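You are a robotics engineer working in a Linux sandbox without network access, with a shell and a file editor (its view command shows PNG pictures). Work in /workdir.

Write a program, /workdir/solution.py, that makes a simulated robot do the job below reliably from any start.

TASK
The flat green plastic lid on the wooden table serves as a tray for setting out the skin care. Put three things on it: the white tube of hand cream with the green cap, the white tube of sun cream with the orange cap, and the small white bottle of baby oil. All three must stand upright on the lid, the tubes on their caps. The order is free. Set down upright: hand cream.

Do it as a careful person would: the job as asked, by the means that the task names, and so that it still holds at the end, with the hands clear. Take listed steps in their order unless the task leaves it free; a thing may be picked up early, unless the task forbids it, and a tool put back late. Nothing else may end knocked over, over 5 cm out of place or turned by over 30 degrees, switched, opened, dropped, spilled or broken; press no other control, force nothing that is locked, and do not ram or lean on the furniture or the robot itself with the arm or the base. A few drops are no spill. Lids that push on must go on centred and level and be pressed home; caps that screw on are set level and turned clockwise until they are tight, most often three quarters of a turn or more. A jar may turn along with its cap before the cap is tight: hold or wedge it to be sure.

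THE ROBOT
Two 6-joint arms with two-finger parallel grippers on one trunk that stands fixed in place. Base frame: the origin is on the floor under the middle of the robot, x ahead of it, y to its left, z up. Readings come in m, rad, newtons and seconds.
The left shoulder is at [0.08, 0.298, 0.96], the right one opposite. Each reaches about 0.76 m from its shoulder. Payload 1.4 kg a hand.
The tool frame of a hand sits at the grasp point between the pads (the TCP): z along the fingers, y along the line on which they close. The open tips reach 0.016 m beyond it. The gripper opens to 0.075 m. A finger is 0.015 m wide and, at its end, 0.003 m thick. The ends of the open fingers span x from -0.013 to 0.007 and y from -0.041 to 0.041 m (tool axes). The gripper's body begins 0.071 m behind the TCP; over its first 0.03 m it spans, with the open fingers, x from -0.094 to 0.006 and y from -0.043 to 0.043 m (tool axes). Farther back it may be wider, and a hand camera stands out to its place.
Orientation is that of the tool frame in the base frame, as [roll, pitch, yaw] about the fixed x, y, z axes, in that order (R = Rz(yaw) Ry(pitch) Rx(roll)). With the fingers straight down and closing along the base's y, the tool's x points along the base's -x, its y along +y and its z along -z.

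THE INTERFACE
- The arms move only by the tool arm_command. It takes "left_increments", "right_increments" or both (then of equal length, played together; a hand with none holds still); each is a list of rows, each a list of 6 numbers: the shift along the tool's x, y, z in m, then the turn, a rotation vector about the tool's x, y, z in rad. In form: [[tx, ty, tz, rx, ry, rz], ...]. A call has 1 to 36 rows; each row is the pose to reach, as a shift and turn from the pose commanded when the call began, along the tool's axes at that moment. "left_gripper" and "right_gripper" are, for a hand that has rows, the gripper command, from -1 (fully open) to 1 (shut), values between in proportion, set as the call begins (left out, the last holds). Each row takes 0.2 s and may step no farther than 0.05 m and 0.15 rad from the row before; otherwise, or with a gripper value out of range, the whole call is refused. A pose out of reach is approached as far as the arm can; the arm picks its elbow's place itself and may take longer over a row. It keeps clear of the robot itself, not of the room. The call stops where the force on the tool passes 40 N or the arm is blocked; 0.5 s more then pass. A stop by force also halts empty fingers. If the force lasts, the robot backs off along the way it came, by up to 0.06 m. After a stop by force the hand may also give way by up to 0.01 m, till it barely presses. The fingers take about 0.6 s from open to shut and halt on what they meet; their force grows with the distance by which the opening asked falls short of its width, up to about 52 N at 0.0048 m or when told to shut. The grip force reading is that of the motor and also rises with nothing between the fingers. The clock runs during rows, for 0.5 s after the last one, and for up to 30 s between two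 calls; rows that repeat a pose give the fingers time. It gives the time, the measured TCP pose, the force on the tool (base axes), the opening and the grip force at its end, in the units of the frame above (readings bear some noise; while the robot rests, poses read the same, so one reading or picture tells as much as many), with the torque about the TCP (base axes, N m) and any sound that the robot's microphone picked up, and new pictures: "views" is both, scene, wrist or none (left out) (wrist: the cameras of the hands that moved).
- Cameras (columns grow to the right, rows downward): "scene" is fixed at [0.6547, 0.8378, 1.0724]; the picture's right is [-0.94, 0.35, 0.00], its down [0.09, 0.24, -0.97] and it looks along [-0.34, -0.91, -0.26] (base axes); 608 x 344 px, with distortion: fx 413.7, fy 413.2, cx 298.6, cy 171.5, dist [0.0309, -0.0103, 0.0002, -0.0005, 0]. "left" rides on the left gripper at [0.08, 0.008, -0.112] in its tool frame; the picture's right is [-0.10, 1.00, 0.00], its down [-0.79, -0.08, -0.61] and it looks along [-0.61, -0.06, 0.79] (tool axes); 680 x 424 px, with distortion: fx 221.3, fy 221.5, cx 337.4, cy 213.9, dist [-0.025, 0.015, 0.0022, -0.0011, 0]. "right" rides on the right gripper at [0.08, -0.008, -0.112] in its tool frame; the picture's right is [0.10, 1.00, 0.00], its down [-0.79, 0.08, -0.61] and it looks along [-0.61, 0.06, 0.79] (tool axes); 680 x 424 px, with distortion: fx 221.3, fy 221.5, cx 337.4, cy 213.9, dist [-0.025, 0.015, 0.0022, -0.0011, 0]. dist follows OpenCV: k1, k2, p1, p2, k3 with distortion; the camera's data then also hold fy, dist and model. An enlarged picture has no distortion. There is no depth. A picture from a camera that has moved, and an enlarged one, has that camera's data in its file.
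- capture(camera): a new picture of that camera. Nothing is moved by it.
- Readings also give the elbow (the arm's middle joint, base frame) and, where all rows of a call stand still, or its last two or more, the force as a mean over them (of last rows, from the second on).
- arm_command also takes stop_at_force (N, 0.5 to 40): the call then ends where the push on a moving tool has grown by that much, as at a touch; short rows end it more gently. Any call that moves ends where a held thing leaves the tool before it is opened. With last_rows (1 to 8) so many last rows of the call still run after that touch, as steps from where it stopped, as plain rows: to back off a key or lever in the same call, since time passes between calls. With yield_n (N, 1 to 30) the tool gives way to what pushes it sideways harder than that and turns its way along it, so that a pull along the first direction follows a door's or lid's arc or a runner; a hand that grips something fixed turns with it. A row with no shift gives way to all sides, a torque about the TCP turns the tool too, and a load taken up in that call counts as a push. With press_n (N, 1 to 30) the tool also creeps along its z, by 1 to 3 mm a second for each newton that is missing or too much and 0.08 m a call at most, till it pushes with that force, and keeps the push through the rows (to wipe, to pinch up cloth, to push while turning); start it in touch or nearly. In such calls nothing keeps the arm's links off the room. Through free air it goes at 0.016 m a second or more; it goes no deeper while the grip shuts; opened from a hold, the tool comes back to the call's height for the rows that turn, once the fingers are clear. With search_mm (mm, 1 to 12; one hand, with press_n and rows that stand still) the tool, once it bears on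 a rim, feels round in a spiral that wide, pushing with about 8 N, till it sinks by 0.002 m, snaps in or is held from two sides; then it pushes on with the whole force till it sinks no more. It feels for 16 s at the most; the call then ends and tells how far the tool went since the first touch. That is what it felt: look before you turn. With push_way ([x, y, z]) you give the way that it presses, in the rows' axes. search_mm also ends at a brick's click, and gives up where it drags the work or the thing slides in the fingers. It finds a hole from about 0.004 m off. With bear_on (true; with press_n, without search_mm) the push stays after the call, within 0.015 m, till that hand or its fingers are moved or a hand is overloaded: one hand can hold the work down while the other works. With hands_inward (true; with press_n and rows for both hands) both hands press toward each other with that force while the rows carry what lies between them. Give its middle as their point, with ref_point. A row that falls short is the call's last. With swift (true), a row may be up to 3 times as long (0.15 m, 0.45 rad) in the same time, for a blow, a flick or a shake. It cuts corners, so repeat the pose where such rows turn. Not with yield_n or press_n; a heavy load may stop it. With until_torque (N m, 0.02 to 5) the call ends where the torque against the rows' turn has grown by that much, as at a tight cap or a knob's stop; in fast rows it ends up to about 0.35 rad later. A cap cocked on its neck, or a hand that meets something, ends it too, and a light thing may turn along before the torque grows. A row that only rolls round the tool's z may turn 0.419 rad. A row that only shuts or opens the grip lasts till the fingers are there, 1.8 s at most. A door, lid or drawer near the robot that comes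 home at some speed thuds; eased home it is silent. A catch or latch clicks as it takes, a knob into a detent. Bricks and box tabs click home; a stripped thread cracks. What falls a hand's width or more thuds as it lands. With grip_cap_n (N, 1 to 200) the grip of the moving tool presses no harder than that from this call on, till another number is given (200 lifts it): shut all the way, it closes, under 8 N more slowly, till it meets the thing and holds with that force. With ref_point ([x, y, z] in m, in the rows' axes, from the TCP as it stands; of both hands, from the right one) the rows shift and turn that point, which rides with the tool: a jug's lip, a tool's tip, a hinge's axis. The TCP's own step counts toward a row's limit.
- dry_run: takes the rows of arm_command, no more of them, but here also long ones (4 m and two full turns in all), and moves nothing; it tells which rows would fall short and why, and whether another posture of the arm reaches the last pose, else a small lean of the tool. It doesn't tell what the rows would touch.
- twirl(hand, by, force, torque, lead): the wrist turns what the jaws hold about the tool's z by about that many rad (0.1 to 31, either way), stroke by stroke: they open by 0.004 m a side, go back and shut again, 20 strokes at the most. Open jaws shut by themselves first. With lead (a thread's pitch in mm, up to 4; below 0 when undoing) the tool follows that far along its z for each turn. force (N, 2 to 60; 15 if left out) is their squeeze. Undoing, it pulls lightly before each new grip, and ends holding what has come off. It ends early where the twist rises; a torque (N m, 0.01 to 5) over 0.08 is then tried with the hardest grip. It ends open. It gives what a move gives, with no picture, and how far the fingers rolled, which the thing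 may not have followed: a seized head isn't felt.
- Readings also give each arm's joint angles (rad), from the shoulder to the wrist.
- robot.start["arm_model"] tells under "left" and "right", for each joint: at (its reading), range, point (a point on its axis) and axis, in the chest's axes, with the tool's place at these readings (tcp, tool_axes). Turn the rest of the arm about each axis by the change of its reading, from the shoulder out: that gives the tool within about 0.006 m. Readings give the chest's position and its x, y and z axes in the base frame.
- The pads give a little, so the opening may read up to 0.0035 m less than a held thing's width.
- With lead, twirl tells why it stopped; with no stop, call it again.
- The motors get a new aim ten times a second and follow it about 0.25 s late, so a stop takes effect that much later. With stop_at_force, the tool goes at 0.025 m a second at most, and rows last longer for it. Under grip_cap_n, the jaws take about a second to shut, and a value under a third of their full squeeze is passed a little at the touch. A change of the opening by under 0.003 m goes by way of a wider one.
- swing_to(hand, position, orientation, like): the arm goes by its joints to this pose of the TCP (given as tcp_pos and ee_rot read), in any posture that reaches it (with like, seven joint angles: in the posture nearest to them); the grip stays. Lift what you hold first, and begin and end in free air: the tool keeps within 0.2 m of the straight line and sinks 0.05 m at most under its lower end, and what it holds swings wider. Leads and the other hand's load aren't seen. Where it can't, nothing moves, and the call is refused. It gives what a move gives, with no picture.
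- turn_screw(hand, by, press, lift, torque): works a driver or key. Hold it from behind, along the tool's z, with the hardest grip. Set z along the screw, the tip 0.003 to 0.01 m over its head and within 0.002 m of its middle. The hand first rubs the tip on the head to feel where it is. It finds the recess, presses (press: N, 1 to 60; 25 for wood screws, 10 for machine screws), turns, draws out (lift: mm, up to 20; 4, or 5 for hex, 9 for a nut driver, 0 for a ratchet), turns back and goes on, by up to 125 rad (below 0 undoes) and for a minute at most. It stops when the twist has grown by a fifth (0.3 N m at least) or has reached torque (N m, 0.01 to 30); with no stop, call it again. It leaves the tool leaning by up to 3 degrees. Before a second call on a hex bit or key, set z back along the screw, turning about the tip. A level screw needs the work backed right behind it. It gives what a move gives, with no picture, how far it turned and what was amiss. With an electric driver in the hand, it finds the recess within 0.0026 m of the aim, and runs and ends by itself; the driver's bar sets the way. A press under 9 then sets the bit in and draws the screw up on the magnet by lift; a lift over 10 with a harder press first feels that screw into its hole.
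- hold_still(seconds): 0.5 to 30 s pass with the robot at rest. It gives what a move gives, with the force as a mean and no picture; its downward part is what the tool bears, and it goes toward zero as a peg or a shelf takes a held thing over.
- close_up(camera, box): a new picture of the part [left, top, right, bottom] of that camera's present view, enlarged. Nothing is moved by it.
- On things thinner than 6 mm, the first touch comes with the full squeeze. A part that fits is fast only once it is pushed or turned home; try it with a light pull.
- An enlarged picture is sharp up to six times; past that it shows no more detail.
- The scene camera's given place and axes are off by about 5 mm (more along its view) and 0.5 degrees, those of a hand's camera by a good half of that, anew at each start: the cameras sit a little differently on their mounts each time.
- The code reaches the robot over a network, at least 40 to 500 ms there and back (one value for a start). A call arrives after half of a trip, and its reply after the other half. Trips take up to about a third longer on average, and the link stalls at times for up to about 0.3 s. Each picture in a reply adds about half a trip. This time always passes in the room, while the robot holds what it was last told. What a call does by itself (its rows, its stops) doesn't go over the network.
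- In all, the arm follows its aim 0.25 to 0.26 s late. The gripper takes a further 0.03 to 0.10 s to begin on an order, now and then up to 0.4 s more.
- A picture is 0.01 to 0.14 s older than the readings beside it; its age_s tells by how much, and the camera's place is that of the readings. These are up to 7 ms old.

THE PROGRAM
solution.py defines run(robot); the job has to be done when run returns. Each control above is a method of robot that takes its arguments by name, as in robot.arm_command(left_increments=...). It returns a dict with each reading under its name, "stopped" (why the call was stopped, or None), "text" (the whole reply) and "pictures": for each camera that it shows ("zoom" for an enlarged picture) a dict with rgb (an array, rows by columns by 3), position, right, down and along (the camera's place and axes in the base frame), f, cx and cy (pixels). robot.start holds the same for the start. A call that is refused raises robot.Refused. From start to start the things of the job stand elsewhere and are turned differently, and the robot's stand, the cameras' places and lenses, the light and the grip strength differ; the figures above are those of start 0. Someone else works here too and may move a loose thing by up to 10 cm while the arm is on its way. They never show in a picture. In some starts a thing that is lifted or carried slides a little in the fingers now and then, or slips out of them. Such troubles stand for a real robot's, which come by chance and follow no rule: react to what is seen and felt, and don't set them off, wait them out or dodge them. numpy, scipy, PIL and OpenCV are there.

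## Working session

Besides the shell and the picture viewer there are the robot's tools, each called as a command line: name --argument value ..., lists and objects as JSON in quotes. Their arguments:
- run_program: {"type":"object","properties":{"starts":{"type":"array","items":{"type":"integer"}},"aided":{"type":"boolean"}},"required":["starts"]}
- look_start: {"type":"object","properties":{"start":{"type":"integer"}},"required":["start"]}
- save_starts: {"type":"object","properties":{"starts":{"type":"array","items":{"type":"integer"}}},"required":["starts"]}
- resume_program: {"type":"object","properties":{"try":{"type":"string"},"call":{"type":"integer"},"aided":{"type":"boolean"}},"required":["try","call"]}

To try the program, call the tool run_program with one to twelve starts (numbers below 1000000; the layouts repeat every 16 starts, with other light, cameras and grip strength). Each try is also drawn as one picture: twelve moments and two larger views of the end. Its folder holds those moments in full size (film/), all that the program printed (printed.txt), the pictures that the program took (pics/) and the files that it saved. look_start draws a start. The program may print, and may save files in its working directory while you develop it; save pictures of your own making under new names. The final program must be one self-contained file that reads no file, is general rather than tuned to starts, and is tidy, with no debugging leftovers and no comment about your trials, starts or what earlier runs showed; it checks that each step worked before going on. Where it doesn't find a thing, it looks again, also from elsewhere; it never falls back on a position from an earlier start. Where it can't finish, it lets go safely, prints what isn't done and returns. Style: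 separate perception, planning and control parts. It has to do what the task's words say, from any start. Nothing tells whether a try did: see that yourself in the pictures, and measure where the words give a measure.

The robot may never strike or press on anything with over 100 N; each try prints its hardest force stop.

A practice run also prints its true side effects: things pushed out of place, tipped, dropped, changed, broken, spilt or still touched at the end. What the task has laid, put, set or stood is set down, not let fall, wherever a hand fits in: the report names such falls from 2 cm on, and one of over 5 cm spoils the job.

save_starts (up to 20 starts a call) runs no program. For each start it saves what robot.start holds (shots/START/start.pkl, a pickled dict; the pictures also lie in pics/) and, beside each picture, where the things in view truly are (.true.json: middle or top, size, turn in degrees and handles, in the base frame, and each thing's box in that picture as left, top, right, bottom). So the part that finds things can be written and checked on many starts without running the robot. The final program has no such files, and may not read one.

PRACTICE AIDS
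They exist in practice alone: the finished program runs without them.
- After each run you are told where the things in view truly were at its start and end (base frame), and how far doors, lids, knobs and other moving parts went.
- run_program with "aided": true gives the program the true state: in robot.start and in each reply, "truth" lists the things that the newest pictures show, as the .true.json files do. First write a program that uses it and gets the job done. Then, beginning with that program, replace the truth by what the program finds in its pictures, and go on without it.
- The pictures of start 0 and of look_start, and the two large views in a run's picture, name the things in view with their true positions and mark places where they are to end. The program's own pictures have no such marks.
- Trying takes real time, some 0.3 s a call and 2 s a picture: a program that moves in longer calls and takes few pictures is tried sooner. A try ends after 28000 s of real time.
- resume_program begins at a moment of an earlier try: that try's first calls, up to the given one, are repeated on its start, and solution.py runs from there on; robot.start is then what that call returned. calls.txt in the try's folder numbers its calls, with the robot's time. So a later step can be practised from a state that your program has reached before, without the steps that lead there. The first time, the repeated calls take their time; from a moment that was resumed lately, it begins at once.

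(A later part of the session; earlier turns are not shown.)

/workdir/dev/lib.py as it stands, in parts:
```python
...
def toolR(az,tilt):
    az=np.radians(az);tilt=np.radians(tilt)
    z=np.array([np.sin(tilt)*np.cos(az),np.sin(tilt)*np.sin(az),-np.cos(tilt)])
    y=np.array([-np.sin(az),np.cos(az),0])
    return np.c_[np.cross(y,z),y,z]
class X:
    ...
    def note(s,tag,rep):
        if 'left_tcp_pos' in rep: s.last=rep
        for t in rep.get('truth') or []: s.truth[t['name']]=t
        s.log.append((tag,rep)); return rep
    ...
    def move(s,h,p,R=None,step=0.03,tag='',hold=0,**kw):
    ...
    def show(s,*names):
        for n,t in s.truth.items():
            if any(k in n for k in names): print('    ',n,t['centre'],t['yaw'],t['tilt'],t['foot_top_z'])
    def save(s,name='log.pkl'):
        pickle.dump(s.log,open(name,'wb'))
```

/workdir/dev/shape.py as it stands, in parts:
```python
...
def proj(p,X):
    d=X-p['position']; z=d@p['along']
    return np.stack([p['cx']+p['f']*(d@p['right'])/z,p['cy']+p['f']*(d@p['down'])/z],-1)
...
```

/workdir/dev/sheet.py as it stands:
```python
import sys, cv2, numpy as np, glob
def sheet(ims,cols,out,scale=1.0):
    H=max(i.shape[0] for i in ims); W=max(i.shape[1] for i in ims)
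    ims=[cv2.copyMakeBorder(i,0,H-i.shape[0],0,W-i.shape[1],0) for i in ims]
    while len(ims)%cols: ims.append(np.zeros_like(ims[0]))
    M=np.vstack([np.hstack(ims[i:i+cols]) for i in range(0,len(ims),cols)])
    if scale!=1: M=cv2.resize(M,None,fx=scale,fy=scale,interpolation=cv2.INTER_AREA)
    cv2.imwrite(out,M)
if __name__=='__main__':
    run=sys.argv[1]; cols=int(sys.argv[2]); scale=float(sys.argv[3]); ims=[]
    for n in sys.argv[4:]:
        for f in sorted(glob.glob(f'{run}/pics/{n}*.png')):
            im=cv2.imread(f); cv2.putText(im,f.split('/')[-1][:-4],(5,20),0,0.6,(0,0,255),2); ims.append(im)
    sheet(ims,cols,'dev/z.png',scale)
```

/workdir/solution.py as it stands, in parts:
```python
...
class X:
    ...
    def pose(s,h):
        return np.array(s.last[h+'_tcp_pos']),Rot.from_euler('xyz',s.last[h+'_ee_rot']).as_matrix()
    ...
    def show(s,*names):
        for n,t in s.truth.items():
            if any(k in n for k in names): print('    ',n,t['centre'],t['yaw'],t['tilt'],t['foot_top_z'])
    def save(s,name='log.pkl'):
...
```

View /workdir/dev/z.png

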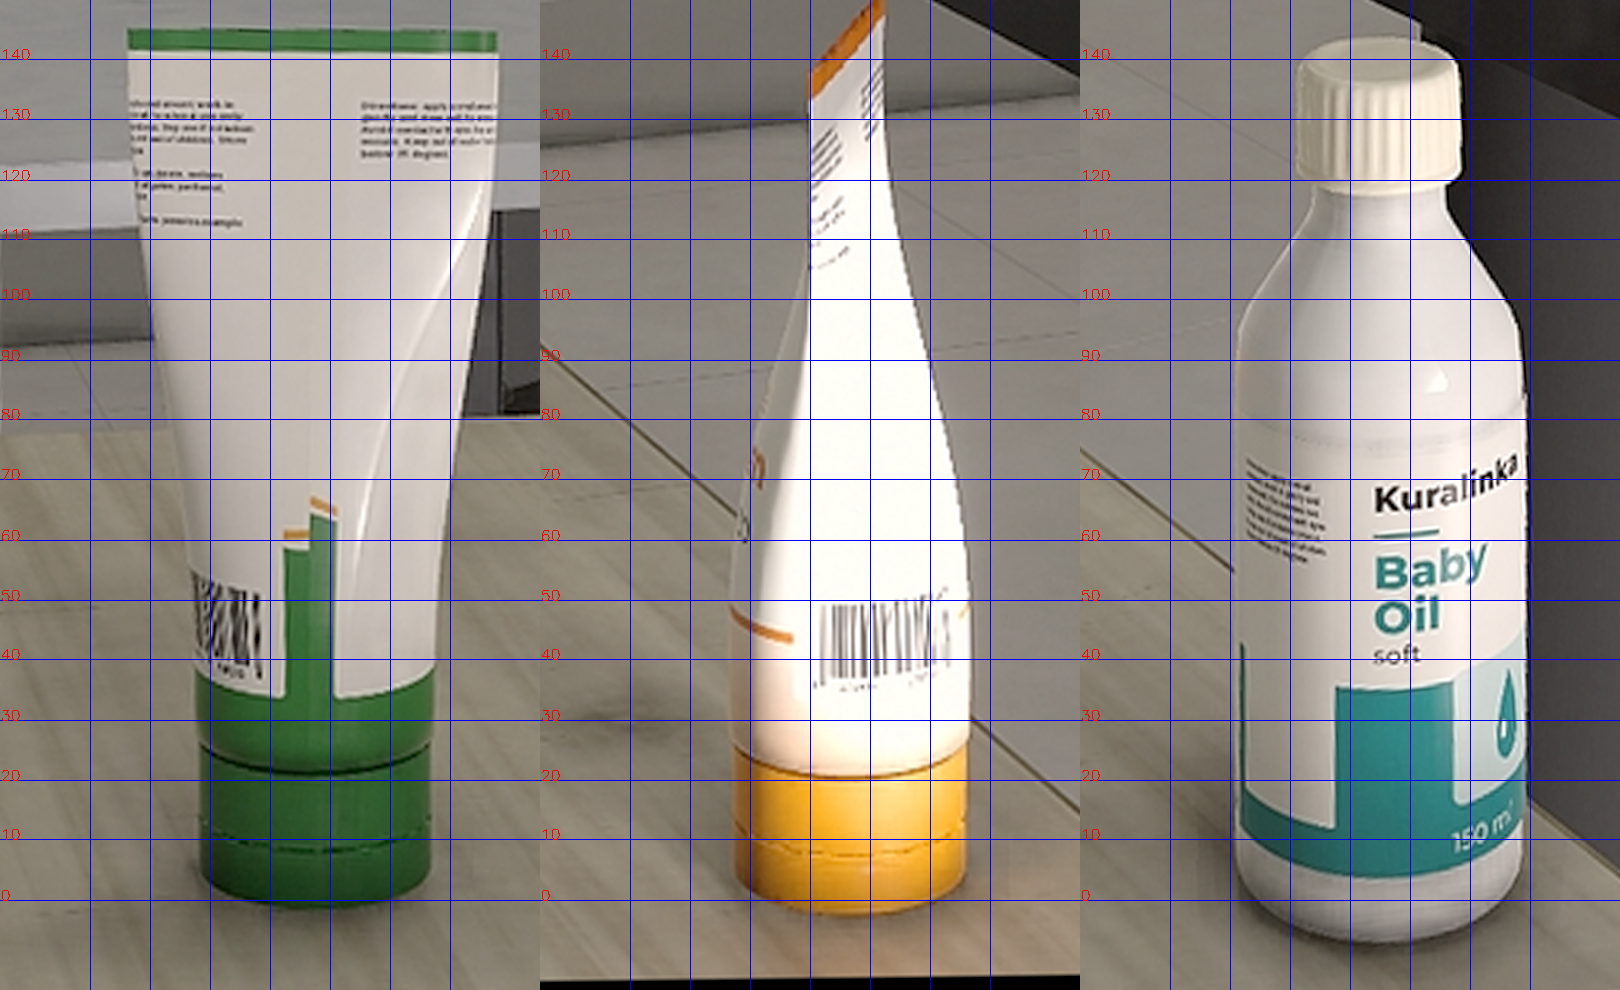

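```bash
cd /workdir
cat > dev/per0.py <<'E'
import numpy as np, cv2
from scipy.spatial.transform import Rotation as Rot
TABLE_Z=0.752
UP=np.array([0,0,1.0])
def rotm(v): return Rot.from_rotvec(v).as_matrix()
def rotv(R): return Rot.from_matrix(R).as_rotvec()
def unit(v): return v/np.maximum(np.linalg.norm(v,axis=-1,keepdims=True),1e-12)
class Pose:
    def __init__(s,p,R=np.eye(3)): s.p=np.array(p,float); s.R=np.array(R,float)
    def __matmul__(s,o):
        if isinstance(o,Pose): return Pose(s.R@o.p+s.p,s.R@o.R)
        return np.asarray(o)@s.R.T+s.p
    def inv(s): return Pose(-s.R.T@s.p,s.R.T)
    def nudged(s,d): return Pose(s.p+d[:3],rotm(d[3:])@s.R)
    def minus(s,o): return np.r_[s.p-o.p,rotv(s.R@o.R.T)]
def standing(x,y,yaw=0,z=TABLE_Z): return Pose([x,y,z],rotm(UP*yaw))
class Shape:
    def __init__(s,rings):
        s.pts=rings
        around=np.roll(rings,-1,1)-np.roll(rings,1,1)
        seg=unit(np.diff(rings,axis=0)); along=np.concatenate([seg[:1],seg[:-1]+seg[1:],seg[-1:]])
        s.nrm=unit(np.cross(around,along))
    def rim(s,eye):
        f=np.einsum('ijk,ijk->ij',s.nrm,unit(eye-s.pts))
        P=[];N=[]
        for a,b in ((np.s_[:-1],np.s_[1:]),(np.s_[:,:],np.s_[:,np.roll(np.arange(f.shape[1]),-1)])):
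            m=f[a]*f[b]<0; w=(f[a][m]/(f[a][m]-f[b][m]))[:,None]
            P.append(s.pts[a][m]*(1-w)+s.pts[b][m]*w); N.append(s.nrm[a][m]*(1-w)+s.nrm[b][m]*w)
        return np.concatenate(P),unit(np.concatenate(N))
def oval_shape(z,a,b,n=48):
    t=np.arange(n)*2*np.pi/n
    return Shape(np.stack([np.outer(a,np.cos(t)),np.outer(b,np.sin(t)),np.outer(z,np.ones(n))],-1))
def tube_halves(z):
    t=np.clip((z-0.033)/0.1,0,1); s=t*t*(3-2*t)
    r=np.interp(z,[0,0.0001,0.0015,0.022,0.025],[0.016,0.018,0.0192,0.0192,0.02])
    return r+0.011*s,r-0.0192*s
def tube_shape():
    z=np.r_[0,0.0001,0.0015,np.linspace(0.004,0.137,39),0.1395,0.14,0.14001]
    a,b=tube_halves(z); a[-2:]=[0.0305,0.03]; b[-2:]=[0.0005,0.0001]
    return oval_shape(z,a,b)
BOTTLE_PROFILE=np.array([[0,16],[0.1,19.5],[1.5,22.3],[5,24],[88,24],[93,23],[98,20.5],[108,13.5],[112,11.6],[117.5,11.6],[118,13.7],[134.5,13.7],[136,12.2],[136.01,9]])/1000
def bottle_shape():
    z=np.unique(np.r_[BOTTLE_PROFILE[:,0],np.arange(0.008,0.134,0.0035)]); r=np.interp(z,*BOTTLE_PROFILE.T)
    return oval_shape(z,r,r)
def tray_shape(hx=0.1215,hy=0.1695,rc=0.04,prof=((0.004,0),(0.0005,0.0),(0,0.001),(0,0.008),(0.0015,0.0115),(0.005,0.013),(0.012,0.013))):
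    pts=[];nr=[]
    for k,(sx,sy) in enumerate([(1,1),(-1,1),(-1,-1),(1,-1)]):
        c=np.array([sx*(hx-rc),sy*(hy-rc)])
        for a in np.linspace(0,np.pi/2,10)+k*np.pi/2:
            n=np.array([np.cos(a),np.sin(a)]); pts.append(c+rc*n); nr.append(n)
        nxt=np.array([-c[0],c[1]]) if k%2==0 else np.array([c[0],-c[1]])
        for w in np.linspace(0,1,int(np.linalg.norm(nxt-c)/0.006))[1:-1]:
            pts.append(c+(nxt-c)*w+rc*n); nr.append(n)
    pts=np.array(pts);nr=np.array(nr)
    return Shape(np.array([np.c_[pts-d*nr,np.full(len(pts),z)] for d,z in prof]))
TUBE=tube_shape();BOTTLE=bottle_shape();TRAY=tray_shape()
class View:
    def __init__(s,pic):
        rgb=np.ascontiguousarray(pic['rgb']); s.f=pic['f']; s.c=np.array([pic['cx'],pic['cy']])
        s.h,s.w=rgb.shape[:2]
        s.valid=np.ones((s.h,s.w),bool)
        if 'dist' in pic:
            K=np.array([[s.f,0,s.c[0]],[0,pic['fy'],s.c[1]],[0,0,1]]); K2=K.copy();K2[1,1]=s.f
            mx,my=cv2.initUndistortRectifyMap(K,np.array(pic['dist']),None,K2,(s.w,s.h),cv2.CV_32FC1)
            rgb=cv2.remap(rgb,mx,my,cv2.INTER_CUBIC,borderMode=cv2.BORDER_REPLICATE)
            s.valid=(mx>0)&(mx<s.w-1)&(my>0)&(my<s.h-1)
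        s.rgb=rgb
        s.pose=Pose(pic['position'],Rot.from_matrix(np.c_[pic['right'],pic['down'],pic['along']]).as_matrix())
        g=np.log(cv2.GaussianBlur(rgb.astype(np.float32),(0,0),0.7)+10)
        s.feat=np.dstack([g.mean(2),3*(g[...,0]-g[...,1]),3*(g[...,2]-g[...,1])])
    def project(s,P,pose=None):
        q=(pose or s.pose).inv()@P; z=np.maximum(q[...,2:],0.005)
        return s.c+s.f*q[...,:2]/z,q[...,2]
def sample(img,uv):
    uv=uv.astype(np.float32)
    return cv2.remap(img,uv[...,0].reshape(len(uv),-1),uv[...,1].reshape(len(uv),-1),cv2.INTER_LINEAR,borderMode=cv2.BORDER_REPLICATE).reshape(uv.shape[:-1]+img.shape[2:])
def silhouette(view,cam,shape,pose):
    uv,z=view.project(pose@shape.pts[:,::2],cam)
    m=np.zeros((view.h,view.w),np.uint8)
    uv=np.clip(uv,-4000,4000)
    for i in range(len(uv)-1):
        ok=z[i:i+2]>0.01
        if ok.sum()>2: cv2.fillConvexPoly(m,cv2.convexHull((uv[i:i+2][ok]*8).astype(np.int32)),1,shift=3)
    return m
def outline(view,cam,shape,pose,hidden=None):
    P,N=shape.rim(pose.inv()@cam.p)
    W=pose@P; uv,z=view.project(W,cam)
    n=unit((N@pose.R.T@cam.R)[:,:2])
    ok=(z>0.03)&(uv[:,0]>3)&(uv[:,0]<view.w-4)&(uv[:,1]>3)&(uv[:,1]<view.h-4)
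    P,uv,n=P[ok],uv[ok],n[ok]
    if not len(P): return P,uv,n
    _,i=np.unique(np.floor(uv/3)@[1,4096],return_index=True)
    P,uv,n=P[i],uv[i],n[i]
    own=silhouette(view,cam,shape,pose)
    ok=(sample(own*255,uv+2.5*n)<128)&(sample(view.valid.astype(np.uint8)*255,uv)>200)
    if hidden is not None: ok&=sample(hidden*255,uv)<10
    return P[ok],uv[ok],n[ok]
def edge_strength(view,uv,n,reach,green):
    s=np.arange(-reach-1,reach+1.01,0.5)
    t=n[:,::-1]*[1,-1]
    F=sum(sample(view.feat,uv[:,None]+s[None,:,None]*n[:,None]+k*t[:,None]) for k in (-1.5,0,1.5))/3
    d=F[:,4:]-F[:,:-4]
    e=np.maximum(d[...,1]+d[...,2],0)*0.7 if green else np.linalg.norm(d,axis=-1)
    return s[2:-2],e
def nearest_edges(s,e,width):
    peak=np.zeros_like(e,bool); peak[:,1:-1]=(e[:,1:-1]>=e[:,:-2])&(e[:,1:-1]>e[:,2:])
    q=e**2/(e**2+0.15**2)
    sc=peak*q*np.sqrt(e/(e.max(1,keepdims=True)+1e-6))/(1+(s/width)**2)
    j=np.clip(sc.argmax(1),1,len(s)-2); i=np.arange(len(e))
    a,b,c=e[i,j-1],e[i,j],e[i,j+1]
    off=s[j]+0.5*np.clip(0.5*(a-c)/np.minimum(a-2*b+c,-1e-6),-1,1)
    return off,q[i,j]*peak[i,j]
def fit(view,cam,cam_sd,bodies,hidden=None,widths=(12,8,6,4,3,2,1.5,1.5),cam0=None):
    """bodies: list of (shape,pose,sd)"""
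    pri=[cam0 or cam]+[b[1] for b in bodies]; cur=[cam]+pri[1:]
    sd=np.concatenate([cam_sd]+[b[2] for b in bodies])
    for width in widths:
        J=[];r=[];w=[];info=[]
        masks=[silhouette(view,cur[0],b[0],p) for b,p in zip(bodies,cur[1:])]
        dist=[9 if b[0].pts[...,2].max()<0.02 else np.linalg.norm(p.p-cur[0].p) for b,p in zip(bodies,cur[1:])]
        for k,b in enumerate(bodies):
            hid=np.zeros((view.h,view.w),np.uint8) if hidden is None else hidden.copy()
            for j in range(len(bodies)):
                if dist[j]<dist[k]: hid|=cv2.dilate(masks[j],np.ones((5,5)))
            P,uv,n=outline(view,cur[0],b[0],cur[k+1],hid)
            if len(P)<3: info.append((uv,n,np.zeros(len(P)),np.zeros(len(P)))); continue
            off,q=nearest_edges(*edge_strength(view,uv,n,int(2*width+2),dist[k]==9),width)
            W=cur[k+1]@P; c=cur[0].inv()@W
            g=np.c_[n,-(n*c[:,:2]).sum(1)/c[:,2]]*(view.f/c[:,2:])@cur[0].R.T
            Jk=np.zeros((len(P),len(sd)))
            Jk[:,:6]=-np.c_[g,np.cross(W-cur[0].p,g)]
            Jk[:,6*k+6:6*k+12]=np.c_[g,np.cross(W-cur[k+1].p,g)]
            J.append(Jk);r.append(off);w.append(q);info.append((uv,n,off,q))
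        if not J: break
        J=np.vstack(J)*sd;r=np.concatenate(r);w=np.concatenate(w)
        dev=np.concatenate([c.minus(p) for c,p in zip(cur,pri)])/sd
        x=np.zeros(len(sd))
        for it in range(4):
            ww=w/(1+((r-J@x)/(0.6*width))**2)**2/(1.0+0.5*width)**2
            H=J.T@(J*ww[:,None])+np.eye(len(sd))
            x=np.linalg.solve(H,J.T@(ww*r)-dev)
        cur=[c.nudged(d) for c,d in zip(cur,(x*sd).reshape(-1,6))]
    return cur,info,np.sqrt(np.diag(np.linalg.inv(H)))*sd
def draw(view,info,k=2):
    im=cv2.resize(view.rgb[:,:,::-1],None,fx=k,fy=k,interpolation=cv2.INTER_CUBIC)
    for uv,n,off,q in info:
        for a,b,c,d in zip(uv,n,off,q):
            cv2.circle(im,tuple(int(round((v+0.5)*k-0.5)) for v in a),1,(0,0,255) if abs(c)<1.2 and d>0.3 else (255,0,0),-1)
    return im
def truth_bodies(things,sd=np.full(6,1e-5)):
    out={}
    for t in things:
        if 'size' not in t or t['name']=='lid': continue
        sh=TRAY if 'box' in t['name'] else TUBE if 'tube' in t['name'] else BOTTLE
        if sh is not TRAY and not ('cream' in t['name'] or 'baby' in t['name']): continue
        out[t['name']]=(sh,standing(t['centre'][0],t['centre'][1],np.radians(t['yaw']+(90 if sh is TRAY else 0)),t['foot_top_z'][0]),sd)
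    return out
E
cat > dev/t1.py <<'E'
import sys; sys.path.insert(0,'dev')
from per0 import *
from sheet import sheet
import pickle,time
np.set_printoptions(precision=1,suppress=True,linewidth=200)
L=pickle.load(open('runs/002_start0/log.pkl','rb'))
B=list(truth_bodies(L[0][1]['truth']).values())
ims=[]
for i,c in [(0,'scene'),(0,'left'),(5,'left'),(6,'left'),(7,'left'),(8,'left')]:
    v=View(L[i][1]['pictures'][c]); t=time.time()
    cur,info,sd=fit(v,v.pose,np.r_[[0.02]*3,[0.08]*3],B,widths=(20,16,12,12,8,8,6,4,3,2,1.5,1.5))
    k=np.r_[[1000]*3,[57.3]*3]
    s=''
    if c!='scene':
        r=L[i][1]; T=Pose(r['left_tcp_pos'],Rot.from_euler('xyz',r['left_ee_rot']).as_matrix())
        s=(cur[0]@v.pose.inv()@T).minus(T)*k
    print(i,c,cur[0].minus(v.pose)*k,sd*k,s,round(time.time()-t,2))
    ims.append(draw(v,info,1))
sheet(ims,2,'dev/z.png')
E
python3 dev/t1.py
```

```text
Traceback (most recent call last):
  File "/workdir/dev/t1.py", line 17, in <module>
    print(i,c,cur[0].minus(v.pose)*k,sd*k,s,round(time.time()-t,2))
                                     ~~^~
ValueError: operands could not be broadcast together with shapes (30,) (6,) 
```

View /workdir/dev/z.png

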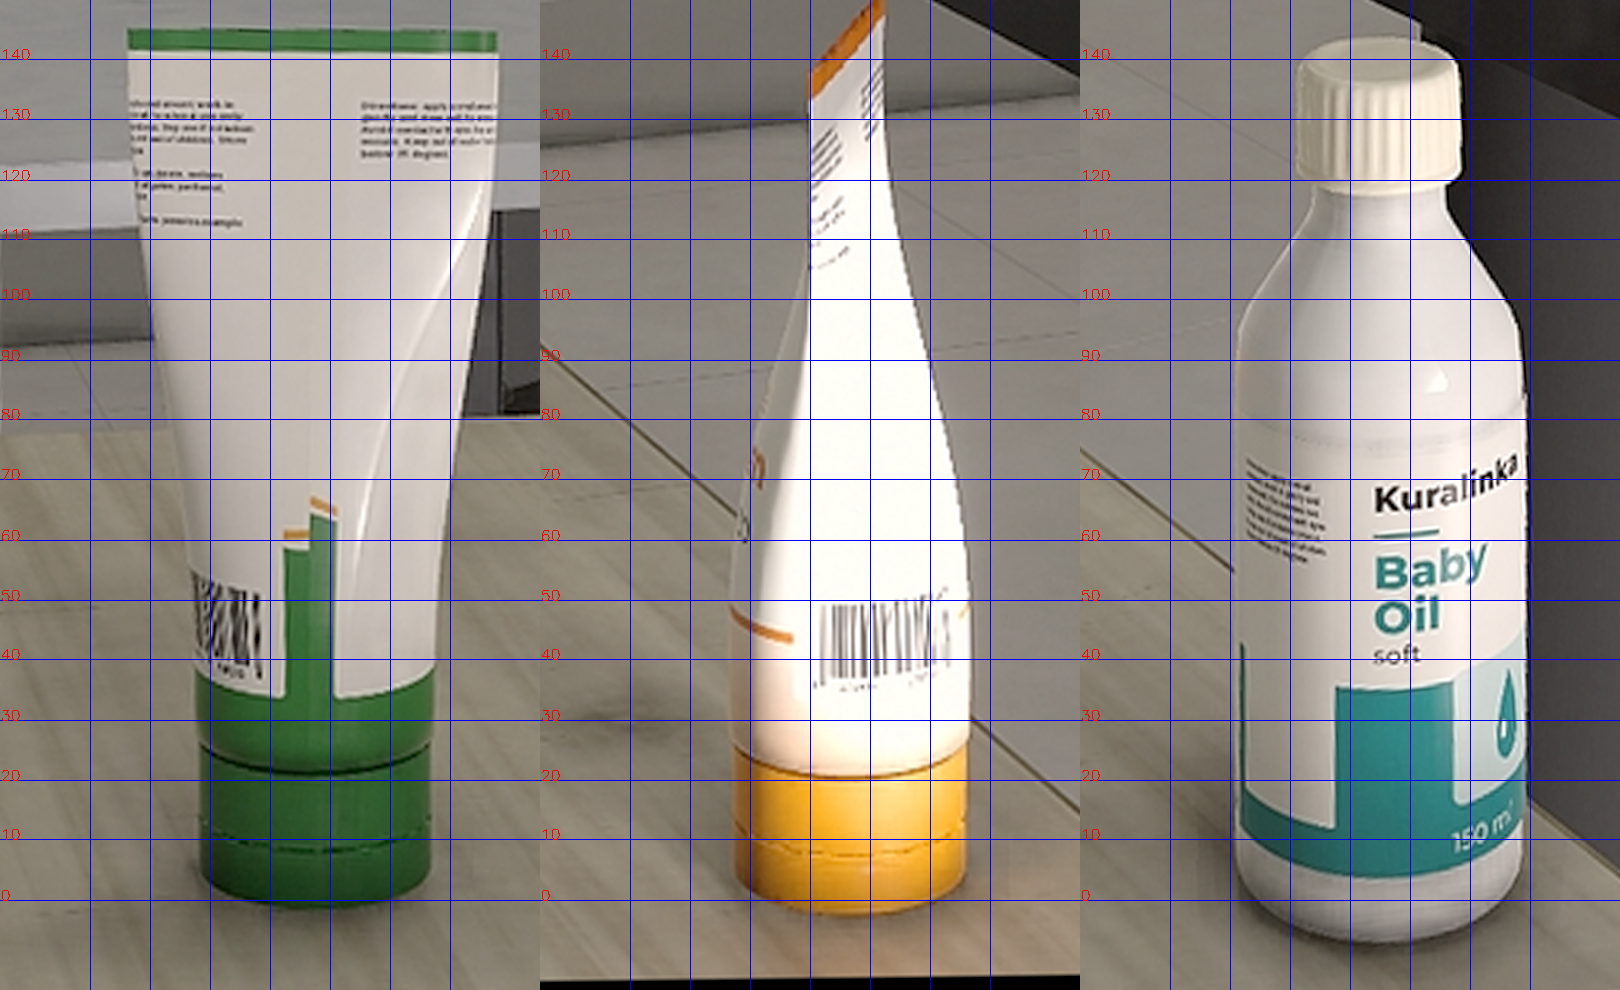

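```bash
cd /workdir; sed -i 's/,sd\*k,/,sd[:6]*k,/' dev/t1.py; python3 dev/t1.py
```

```text
0 scene [-0.6 -3.6  3.3  0.7 -0.5  0.4] [2.2 0.9 1.7 0.1 0.2 0.1]  0.44
0 left [ 3.9  3.7 12.5 -0.6  3.5  2.5] [0.9 1.6 1.  0.2 0.1 0.1] [-2.8  5.9  7.8 -0.6  3.5  2.5] 0.51
5 left [-1.1  4.8  4.5  0.9  2.9  2.5] [1.  1.9 1.2 0.2 0.2 0.1] [-4.3 10.2 -0.5  0.9  2.9  2.5] 0.48
6 left [ 1.5 12.2  1.6  1.8  3.2  1.6] [0.6 0.7 1.3 0.1 0.1 0.2] [ 0.3 16.9 -6.6  1.8  3.2  1.6] 0.38
7 left [-2.6 14.2  3.9  1.3  3.5  1.1] [0.3 0.7 0.9 0.1 0.1 0.2] [-4.3 17.5 -4.7  1.3  3.5  1.1] 0.4
8 left [-0.8 11.7 -1.6  1.3  3.2  1.3] [0.9 1.2 1.4 0.2 0.2 0.2] [-2.1 15.5 -9.4  1.3  3.2  1.3] 0.33
```

View /workdir/dev/z.png

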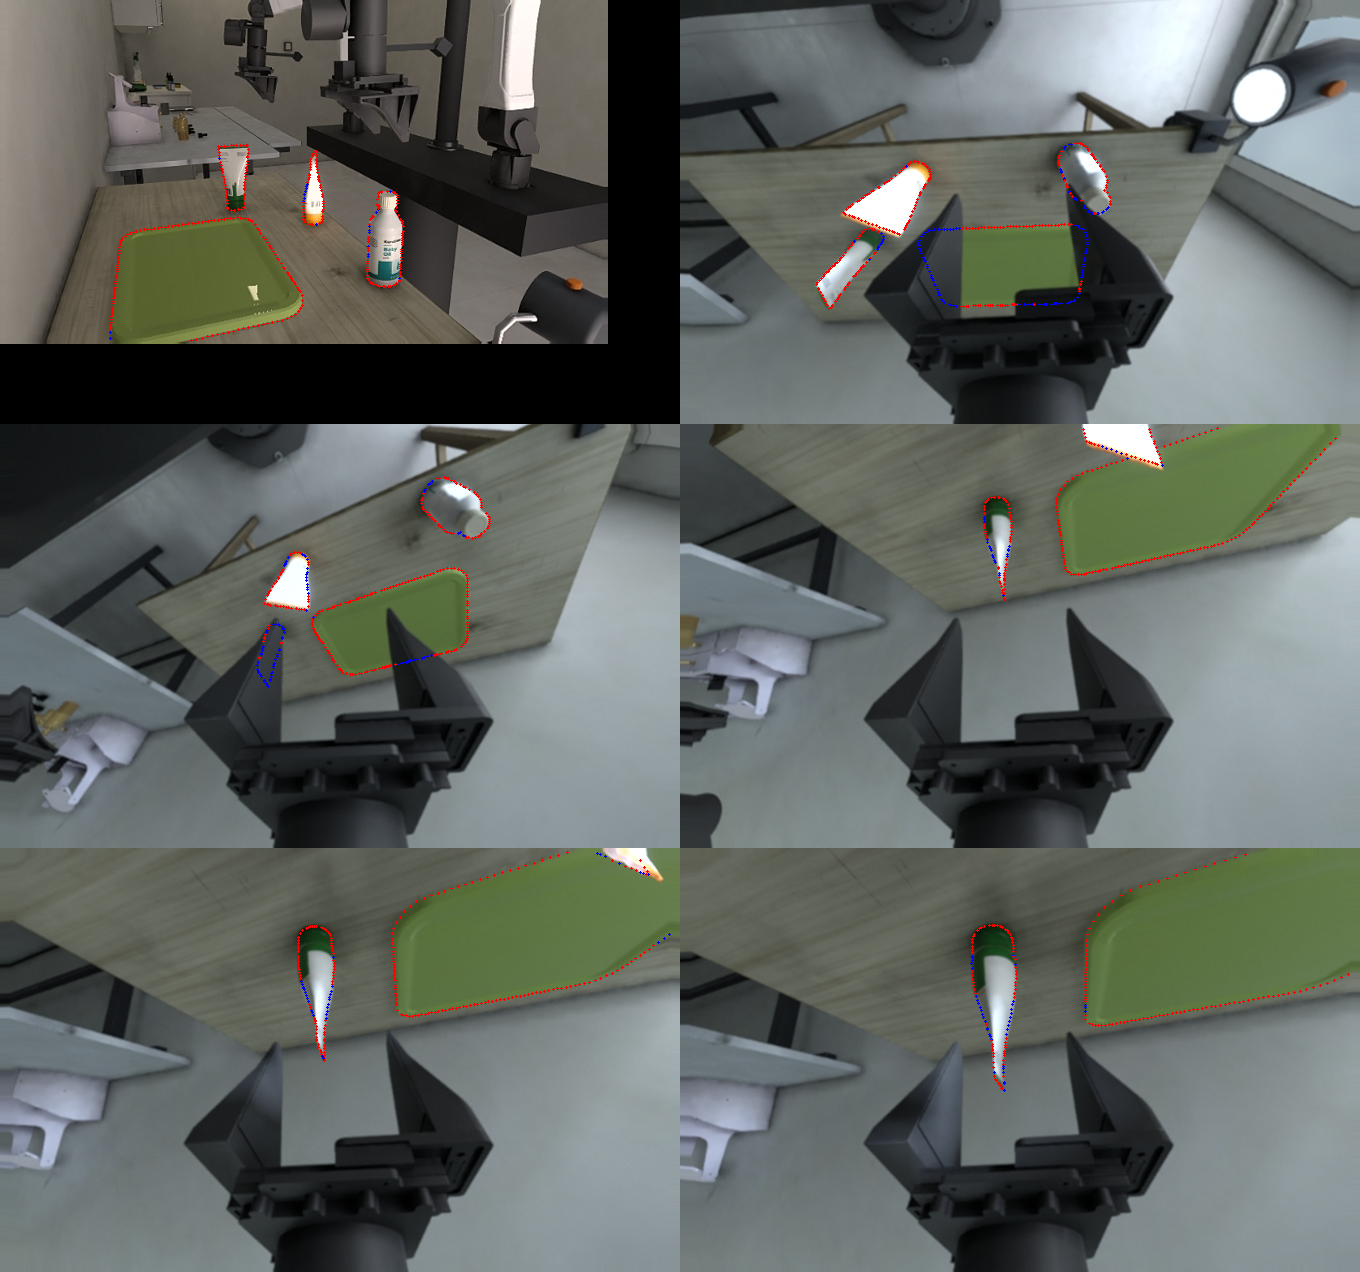

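```bash
cd /workdir; cat > dev/lib2.py <<'E'
K6=np.r_[[1000]*3,[57.3]*3]
class Y(X):
    def __init__(s,robot):
        super().__init__(robot); s.corr={h:Pose([0,0,0]) for h in ('left','right')}; s.n=0; s.held=None; s.first={'left':True,'right':True}
    def true(s,h): return Pose(*s.pose(h))@s.corr[h]
    def look(s,h,rep=None):
        if rep is None or h not in rep.get('pictures',{}): rep=s.note('cap',s.r.capture(camera=h))
        v=View(rep['pictures'][h]); T=Pose(*s.pose(h)); mount=T.inv()@v.pose
        B=[b for n,b in truth_bodies(s.truth.values()).items() if s.truth[n]['tilt']<2 and n!=s.held]
        w=(20,16,12,12,8,8,6,4,3,2,1.5) if s.first[h] else (10,8,6,4,3,2,1.5); s.first[h]=False
        cur,info,sd=fit(v,T@s.corr[h]@mount,np.r_[[0.01]*3,[0.04]*3],B,widths=w)
        Tt=cur[0]@mount.inv(); s.corr[h]=T.inv()@Tt
        print('      look: true',Tt.p,'corr',(Tt.minus(T)*K6).round(1),'sd',(sd[:6]*K6).round(1))
        cv2.imwrite(f'fit{s.n:02d}.png',draw(v,info,1)); s.n+=1
    def goto(s,h,p,R,look=True,**kw):
        T=s.true(h); d=Pose(p,R).minus(T); c=Pose(*s.cmd[h])
        Rc=rotm(d[3:])@c.R
        pr=(Pose(p,R)@s.corr[h].inv()).p
        rep=s.move(h,c.p+pr-s.pose(h)[0],Rc,**({'views':'wrist'} if look and 'views' not in kw else {}),**kw)
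        if look:
            s.look(h,rep); print('      left over',(s.true(h).minus(Pose(p,R))*K6).round(1))
        return rep
    def zoom(s,P,half=60):
        v=View(s.r.start['pictures']['scene']) if not hasattr(s,'sv') else s.sv; s.sv=v
        u=v.project(np.array(P))[0]
        return s.note('zoom',s.r.close_up(camera='scene',box=[int(max(0,u[0]-half)),int(max(0,u[1]-half)),int(min(607,u[0]+half)),int(min(343,u[1]+half))]))
    def cycle(s,h,name,az,tilt,height,dest,daz,back=0.0,cap=200):
        t=s.truth[name]; F=np.array(t['centre'][:2]+[t['foot_top_z'][0]]); R=toolR(az,tilt); fw=np.array([np.cos(np.radians(az)),np.sin(np.radians(az)),0])
        print('=====',name,'skew',(t['yaw']-az+90)%180-90,'height',height)
        G=F+[0,0,height]-back*fw
        p,R0=s.cmd[h]
        s.goto(h,G-R[:,2]*0.15+[0,0,0.03],R,tag='pre',grip=-1,step=0.04)
        s.goto(h,G-R[:,2]*0.07,R,tag='pre2')
        s.goto(h,G-R[:,2]*0.02,R,tag='pre3',step=0.015)
        s.goto(h,G,R,tag='at',step=0.01); s.show(name)
        s.held=name
        s.move(h,*s.cmd[h],hold=6,grip=1,grip_cap_n=cap,tag='close',views='wrist'); s.show(name)
        s.zoom(G)
        s.goto(h,G+[0,0,0.035],R,tag='lift',step=0.01); s.show(name)
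        s.zoom(G)
        R2=toolR(daz,tilt); fw2=np.array([np.cos(np.radians(daz)),np.sin(np.radians(daz)),0])
        D=np.array([dest[0],dest[1],0.752+height])-back*fw2
        s.goto(h,D+[0,0,0.035],R2,tag='over',step=0.02); s.show(name)
        s.goto(h,D+[0,0,0.02],R2,tag='low',step=0.01); s.show(name)
        s.goto(h,D+[0,0,0.008],R2,tag='low',step=0.004); s.show(name)
        s.goto(h,D+[0,0,0.000],R2,tag='low',step=0.004); s.show(name)
        s.zoom(D)
        s.move(h,*s.cmd[h],hold=4,grip=-1,tag='open',views='wrist'); s.show(name)
        s.held=None
        s.goto(h,D-R2[:,2]*0.1,R2,tag='back',step=0.02); s.show(name)
        s.move(h,s.cmd[h][0]+[0,0,0.1],tag='up')
E
cat > dev/e2.py <<'E'
def run(robot):
    x=Y(robot); h='left'
    x.move(h,[0.3,0.2,1.05],toolR(-20,20),tag='up'); x.look(h)
    x.cycle(h,'hand cream tube',-13,40,0.097,(0.56,0.12),-20,back=0.005,cap=20)
    x.cycle(h,'sun cream tube',-33,40,0.08,(0.56,0.225),-10,cap=20)
    x.cycle(h,'baby oil bottle',10,40,0.08,(0.56,0.33),5,cap=20)
    x.save()
E
cat dev/lib.py dev/per0.py dev/lib2.py dev/e2.py > solution.py
```

```text
(no output)
```

run_program --starts '[0]' --aided true

```text
start 0: the program ran to its end; ended at 90 s after 50 calls; force stops 0; side effects: none; picture: runs/003_start0/film.png
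truly, at the start (base frame, m): hand cream tube middle [0.489, -0.029, 0.822], turned -13.0 degrees; green box lid middle [0.6, 0.228, 0.759], turned -90.0 degrees; sun cream tube middle [0.358, 0.105, 0.822], turned 57.0 degrees; baby oil bottle middle [0.346, 0.356, 0.818], turned -167.0 degrees; lid middle [0.346, 0.356, 0.879], turned -167.0 degrees; clamp light button middle [0.253, 0.573, 0.846], slid to -0.0 (shut 0.0, open 0.003)
truly, at the end (base frame, m): hand cream tube middle [0.562, 0.116, 0.835], turned -23.0 degrees; green box lid middle [0.6, 0.228, 0.759], turned -90.0 degrees; sun cream tube middle [0.564, 0.224, 0.835], turned 79.0 degrees; baby oil bottle middle [0.346, 0.356, 0.818], turned -167.0 degrees; lid middle [0.346, 0.356, 0.879], turned -167.0 degrees; clamp light button middle [0.253, 0.573, 0.846], slid to -0.0 (shut 0.0, open 0.003)
truly, parts that move: clamp light button slides from 0 (shut) to 3 (open) mm: -0 at the start, -0 to -0 on the way, -0 at the end
4162 0.5608] err [-184.0206  -76.4194  325.2984] rot [-3.9 -5.9 -4.7] F [-4.4, 0.4, -0.9] gap 0.0002 11.7 None
      look: true [0.3519 0.3405 0.8762] corr [-4.7  0.7 -9.9 -2.5  3.1  1.5] sd [1.8 3.  2.3 0.2 0.3 0.5]
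      left over [  5.9 -15.5   9.2  -0.3   1.3  -0.2]
     baby oil bottle [0.347, 0.357, 0.819] -167.0 1 [0.752, 0.886]
over left t 77.8 cmd [0.7485 0.4053 0.5517] err [-181.9713  -88.5084  354.7393] rot [-3.9 -7.1 -4.2] F [-8.6, 1.0, -0.9] gap 0.0002 11.9 None
      look: true [0.5593 0.3212 0.8979] corr [-7.2  4.4 -8.5 -2.   3.8  2. ] sd [0.7 0.6 0.6 0.1 0.2 0.2]
      left over [-0.7 -8.8 30.9  0.6 -1.   1.3]
     baby oil bottle [0.346, 0.356, 0.818] -167.0 0 [0.752, 0.885]
low left t 79.8 cmd [0.7492 0.414  0.5057] err [-175.5011  -94.8329  358.3362] rot [-3.7 -7.2 -4.3] F [-3.4, -0.6, 2.2] gap 0.0002 11.5 None
      look: true [0.5658 0.3214 0.8554] corr [-7.9  2.2 -8.6 -2.1  3.7  1.7] sd [0.7 0.5 0.6 0.1 0.2 0.2]
      left over [ 5.8 -8.6  3.4  0.3 -0.3 -0.5]
     baby oil bottle [0.346, 0.356, 0.818] -167.0 0 [0.752, 0.885]
low left t 81.7 cmd [0.7434 0.4228 0.4902] err [-171.8206  -95.4927  357.6702] rot [-3.5 -7.3 -4.3] F [4.3, -1.0, 2.2] gap 0.0002 11.9 None
      look: true [0.5629 0.3289 0.8388] corr [-8.7  1.6 -9.1 -2.4  3.7  2.1] sd [0.6 0.5 0.6 0.1 0.2 0.2]
      left over [ 2.9 -1.1 -1.2 -0.2 -0.1  0.3]
     baby oil bottle [0.346, 0.356, 0.818] -167.0 0 [0.752, 0.885]
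low left t 83.1 cmd [0.7406 0.4238 0.4834] err [-170.7622  -95.6846  357.0896] rot [-3.4 -7.1 -4.3] F [-5.0, -0.4, 1.8] gap 0.0002 11.5 None
      look: true [0.5608 0.3301 0.8319] corr [-9.   2.  -8.6 -2.5  3.5  2.2] sd [0.6 0.5 0.6 0.1 0.2 0.2]
      left over [ 0.8  0.1 -0.1  0.  -0.   0.1]
     baby oil bottle [0.346, 0.356, 0.818] -167.0 0 [0.752, 0.885]
open left t 85.7 cmd [0.7406 0.4238 0.4834] err [-170.8622  -95.2846  356.5896] rot [-3.7 -7.2 -4.4] F [-0.8, -1.0, 1.0] gap 0.0749 0.0 None
     baby oil bottle [0.346, 0.356, 0.818] -167.0 0 [0.752, 0.885]
back left t 87.7 cmd [0.6758 0.4176 0.5606] err [-178.7987  -85.7391  340.9294] rot [-3.7 -6.8 -4.2] F [7.2, 0.7, 0.0] gap 0.0749 0.0 None
      look: true [0.4907 0.3323 0.8937] corr [-6.3  0.4 -7.8 -2.   3.7  1.8] sd [0.5 0.9 0.9 0.1 0.2 0.2]
      left over [ -5.2   7.9 -14.9   0.5   0.5  -0.2]
     baby oil bottle [0.346, 0.356, 0.818] -167.0 0 [0.752, 0.885]
up left t 89.6 cmd [0.6758 0.4176 0.6606] err [-192.6987  -79.4391  334.9294] rot [-3.8 -6.  -4.2] F [-0.6, -1.5, -3.0] gap 0.0749 0.1 None
```

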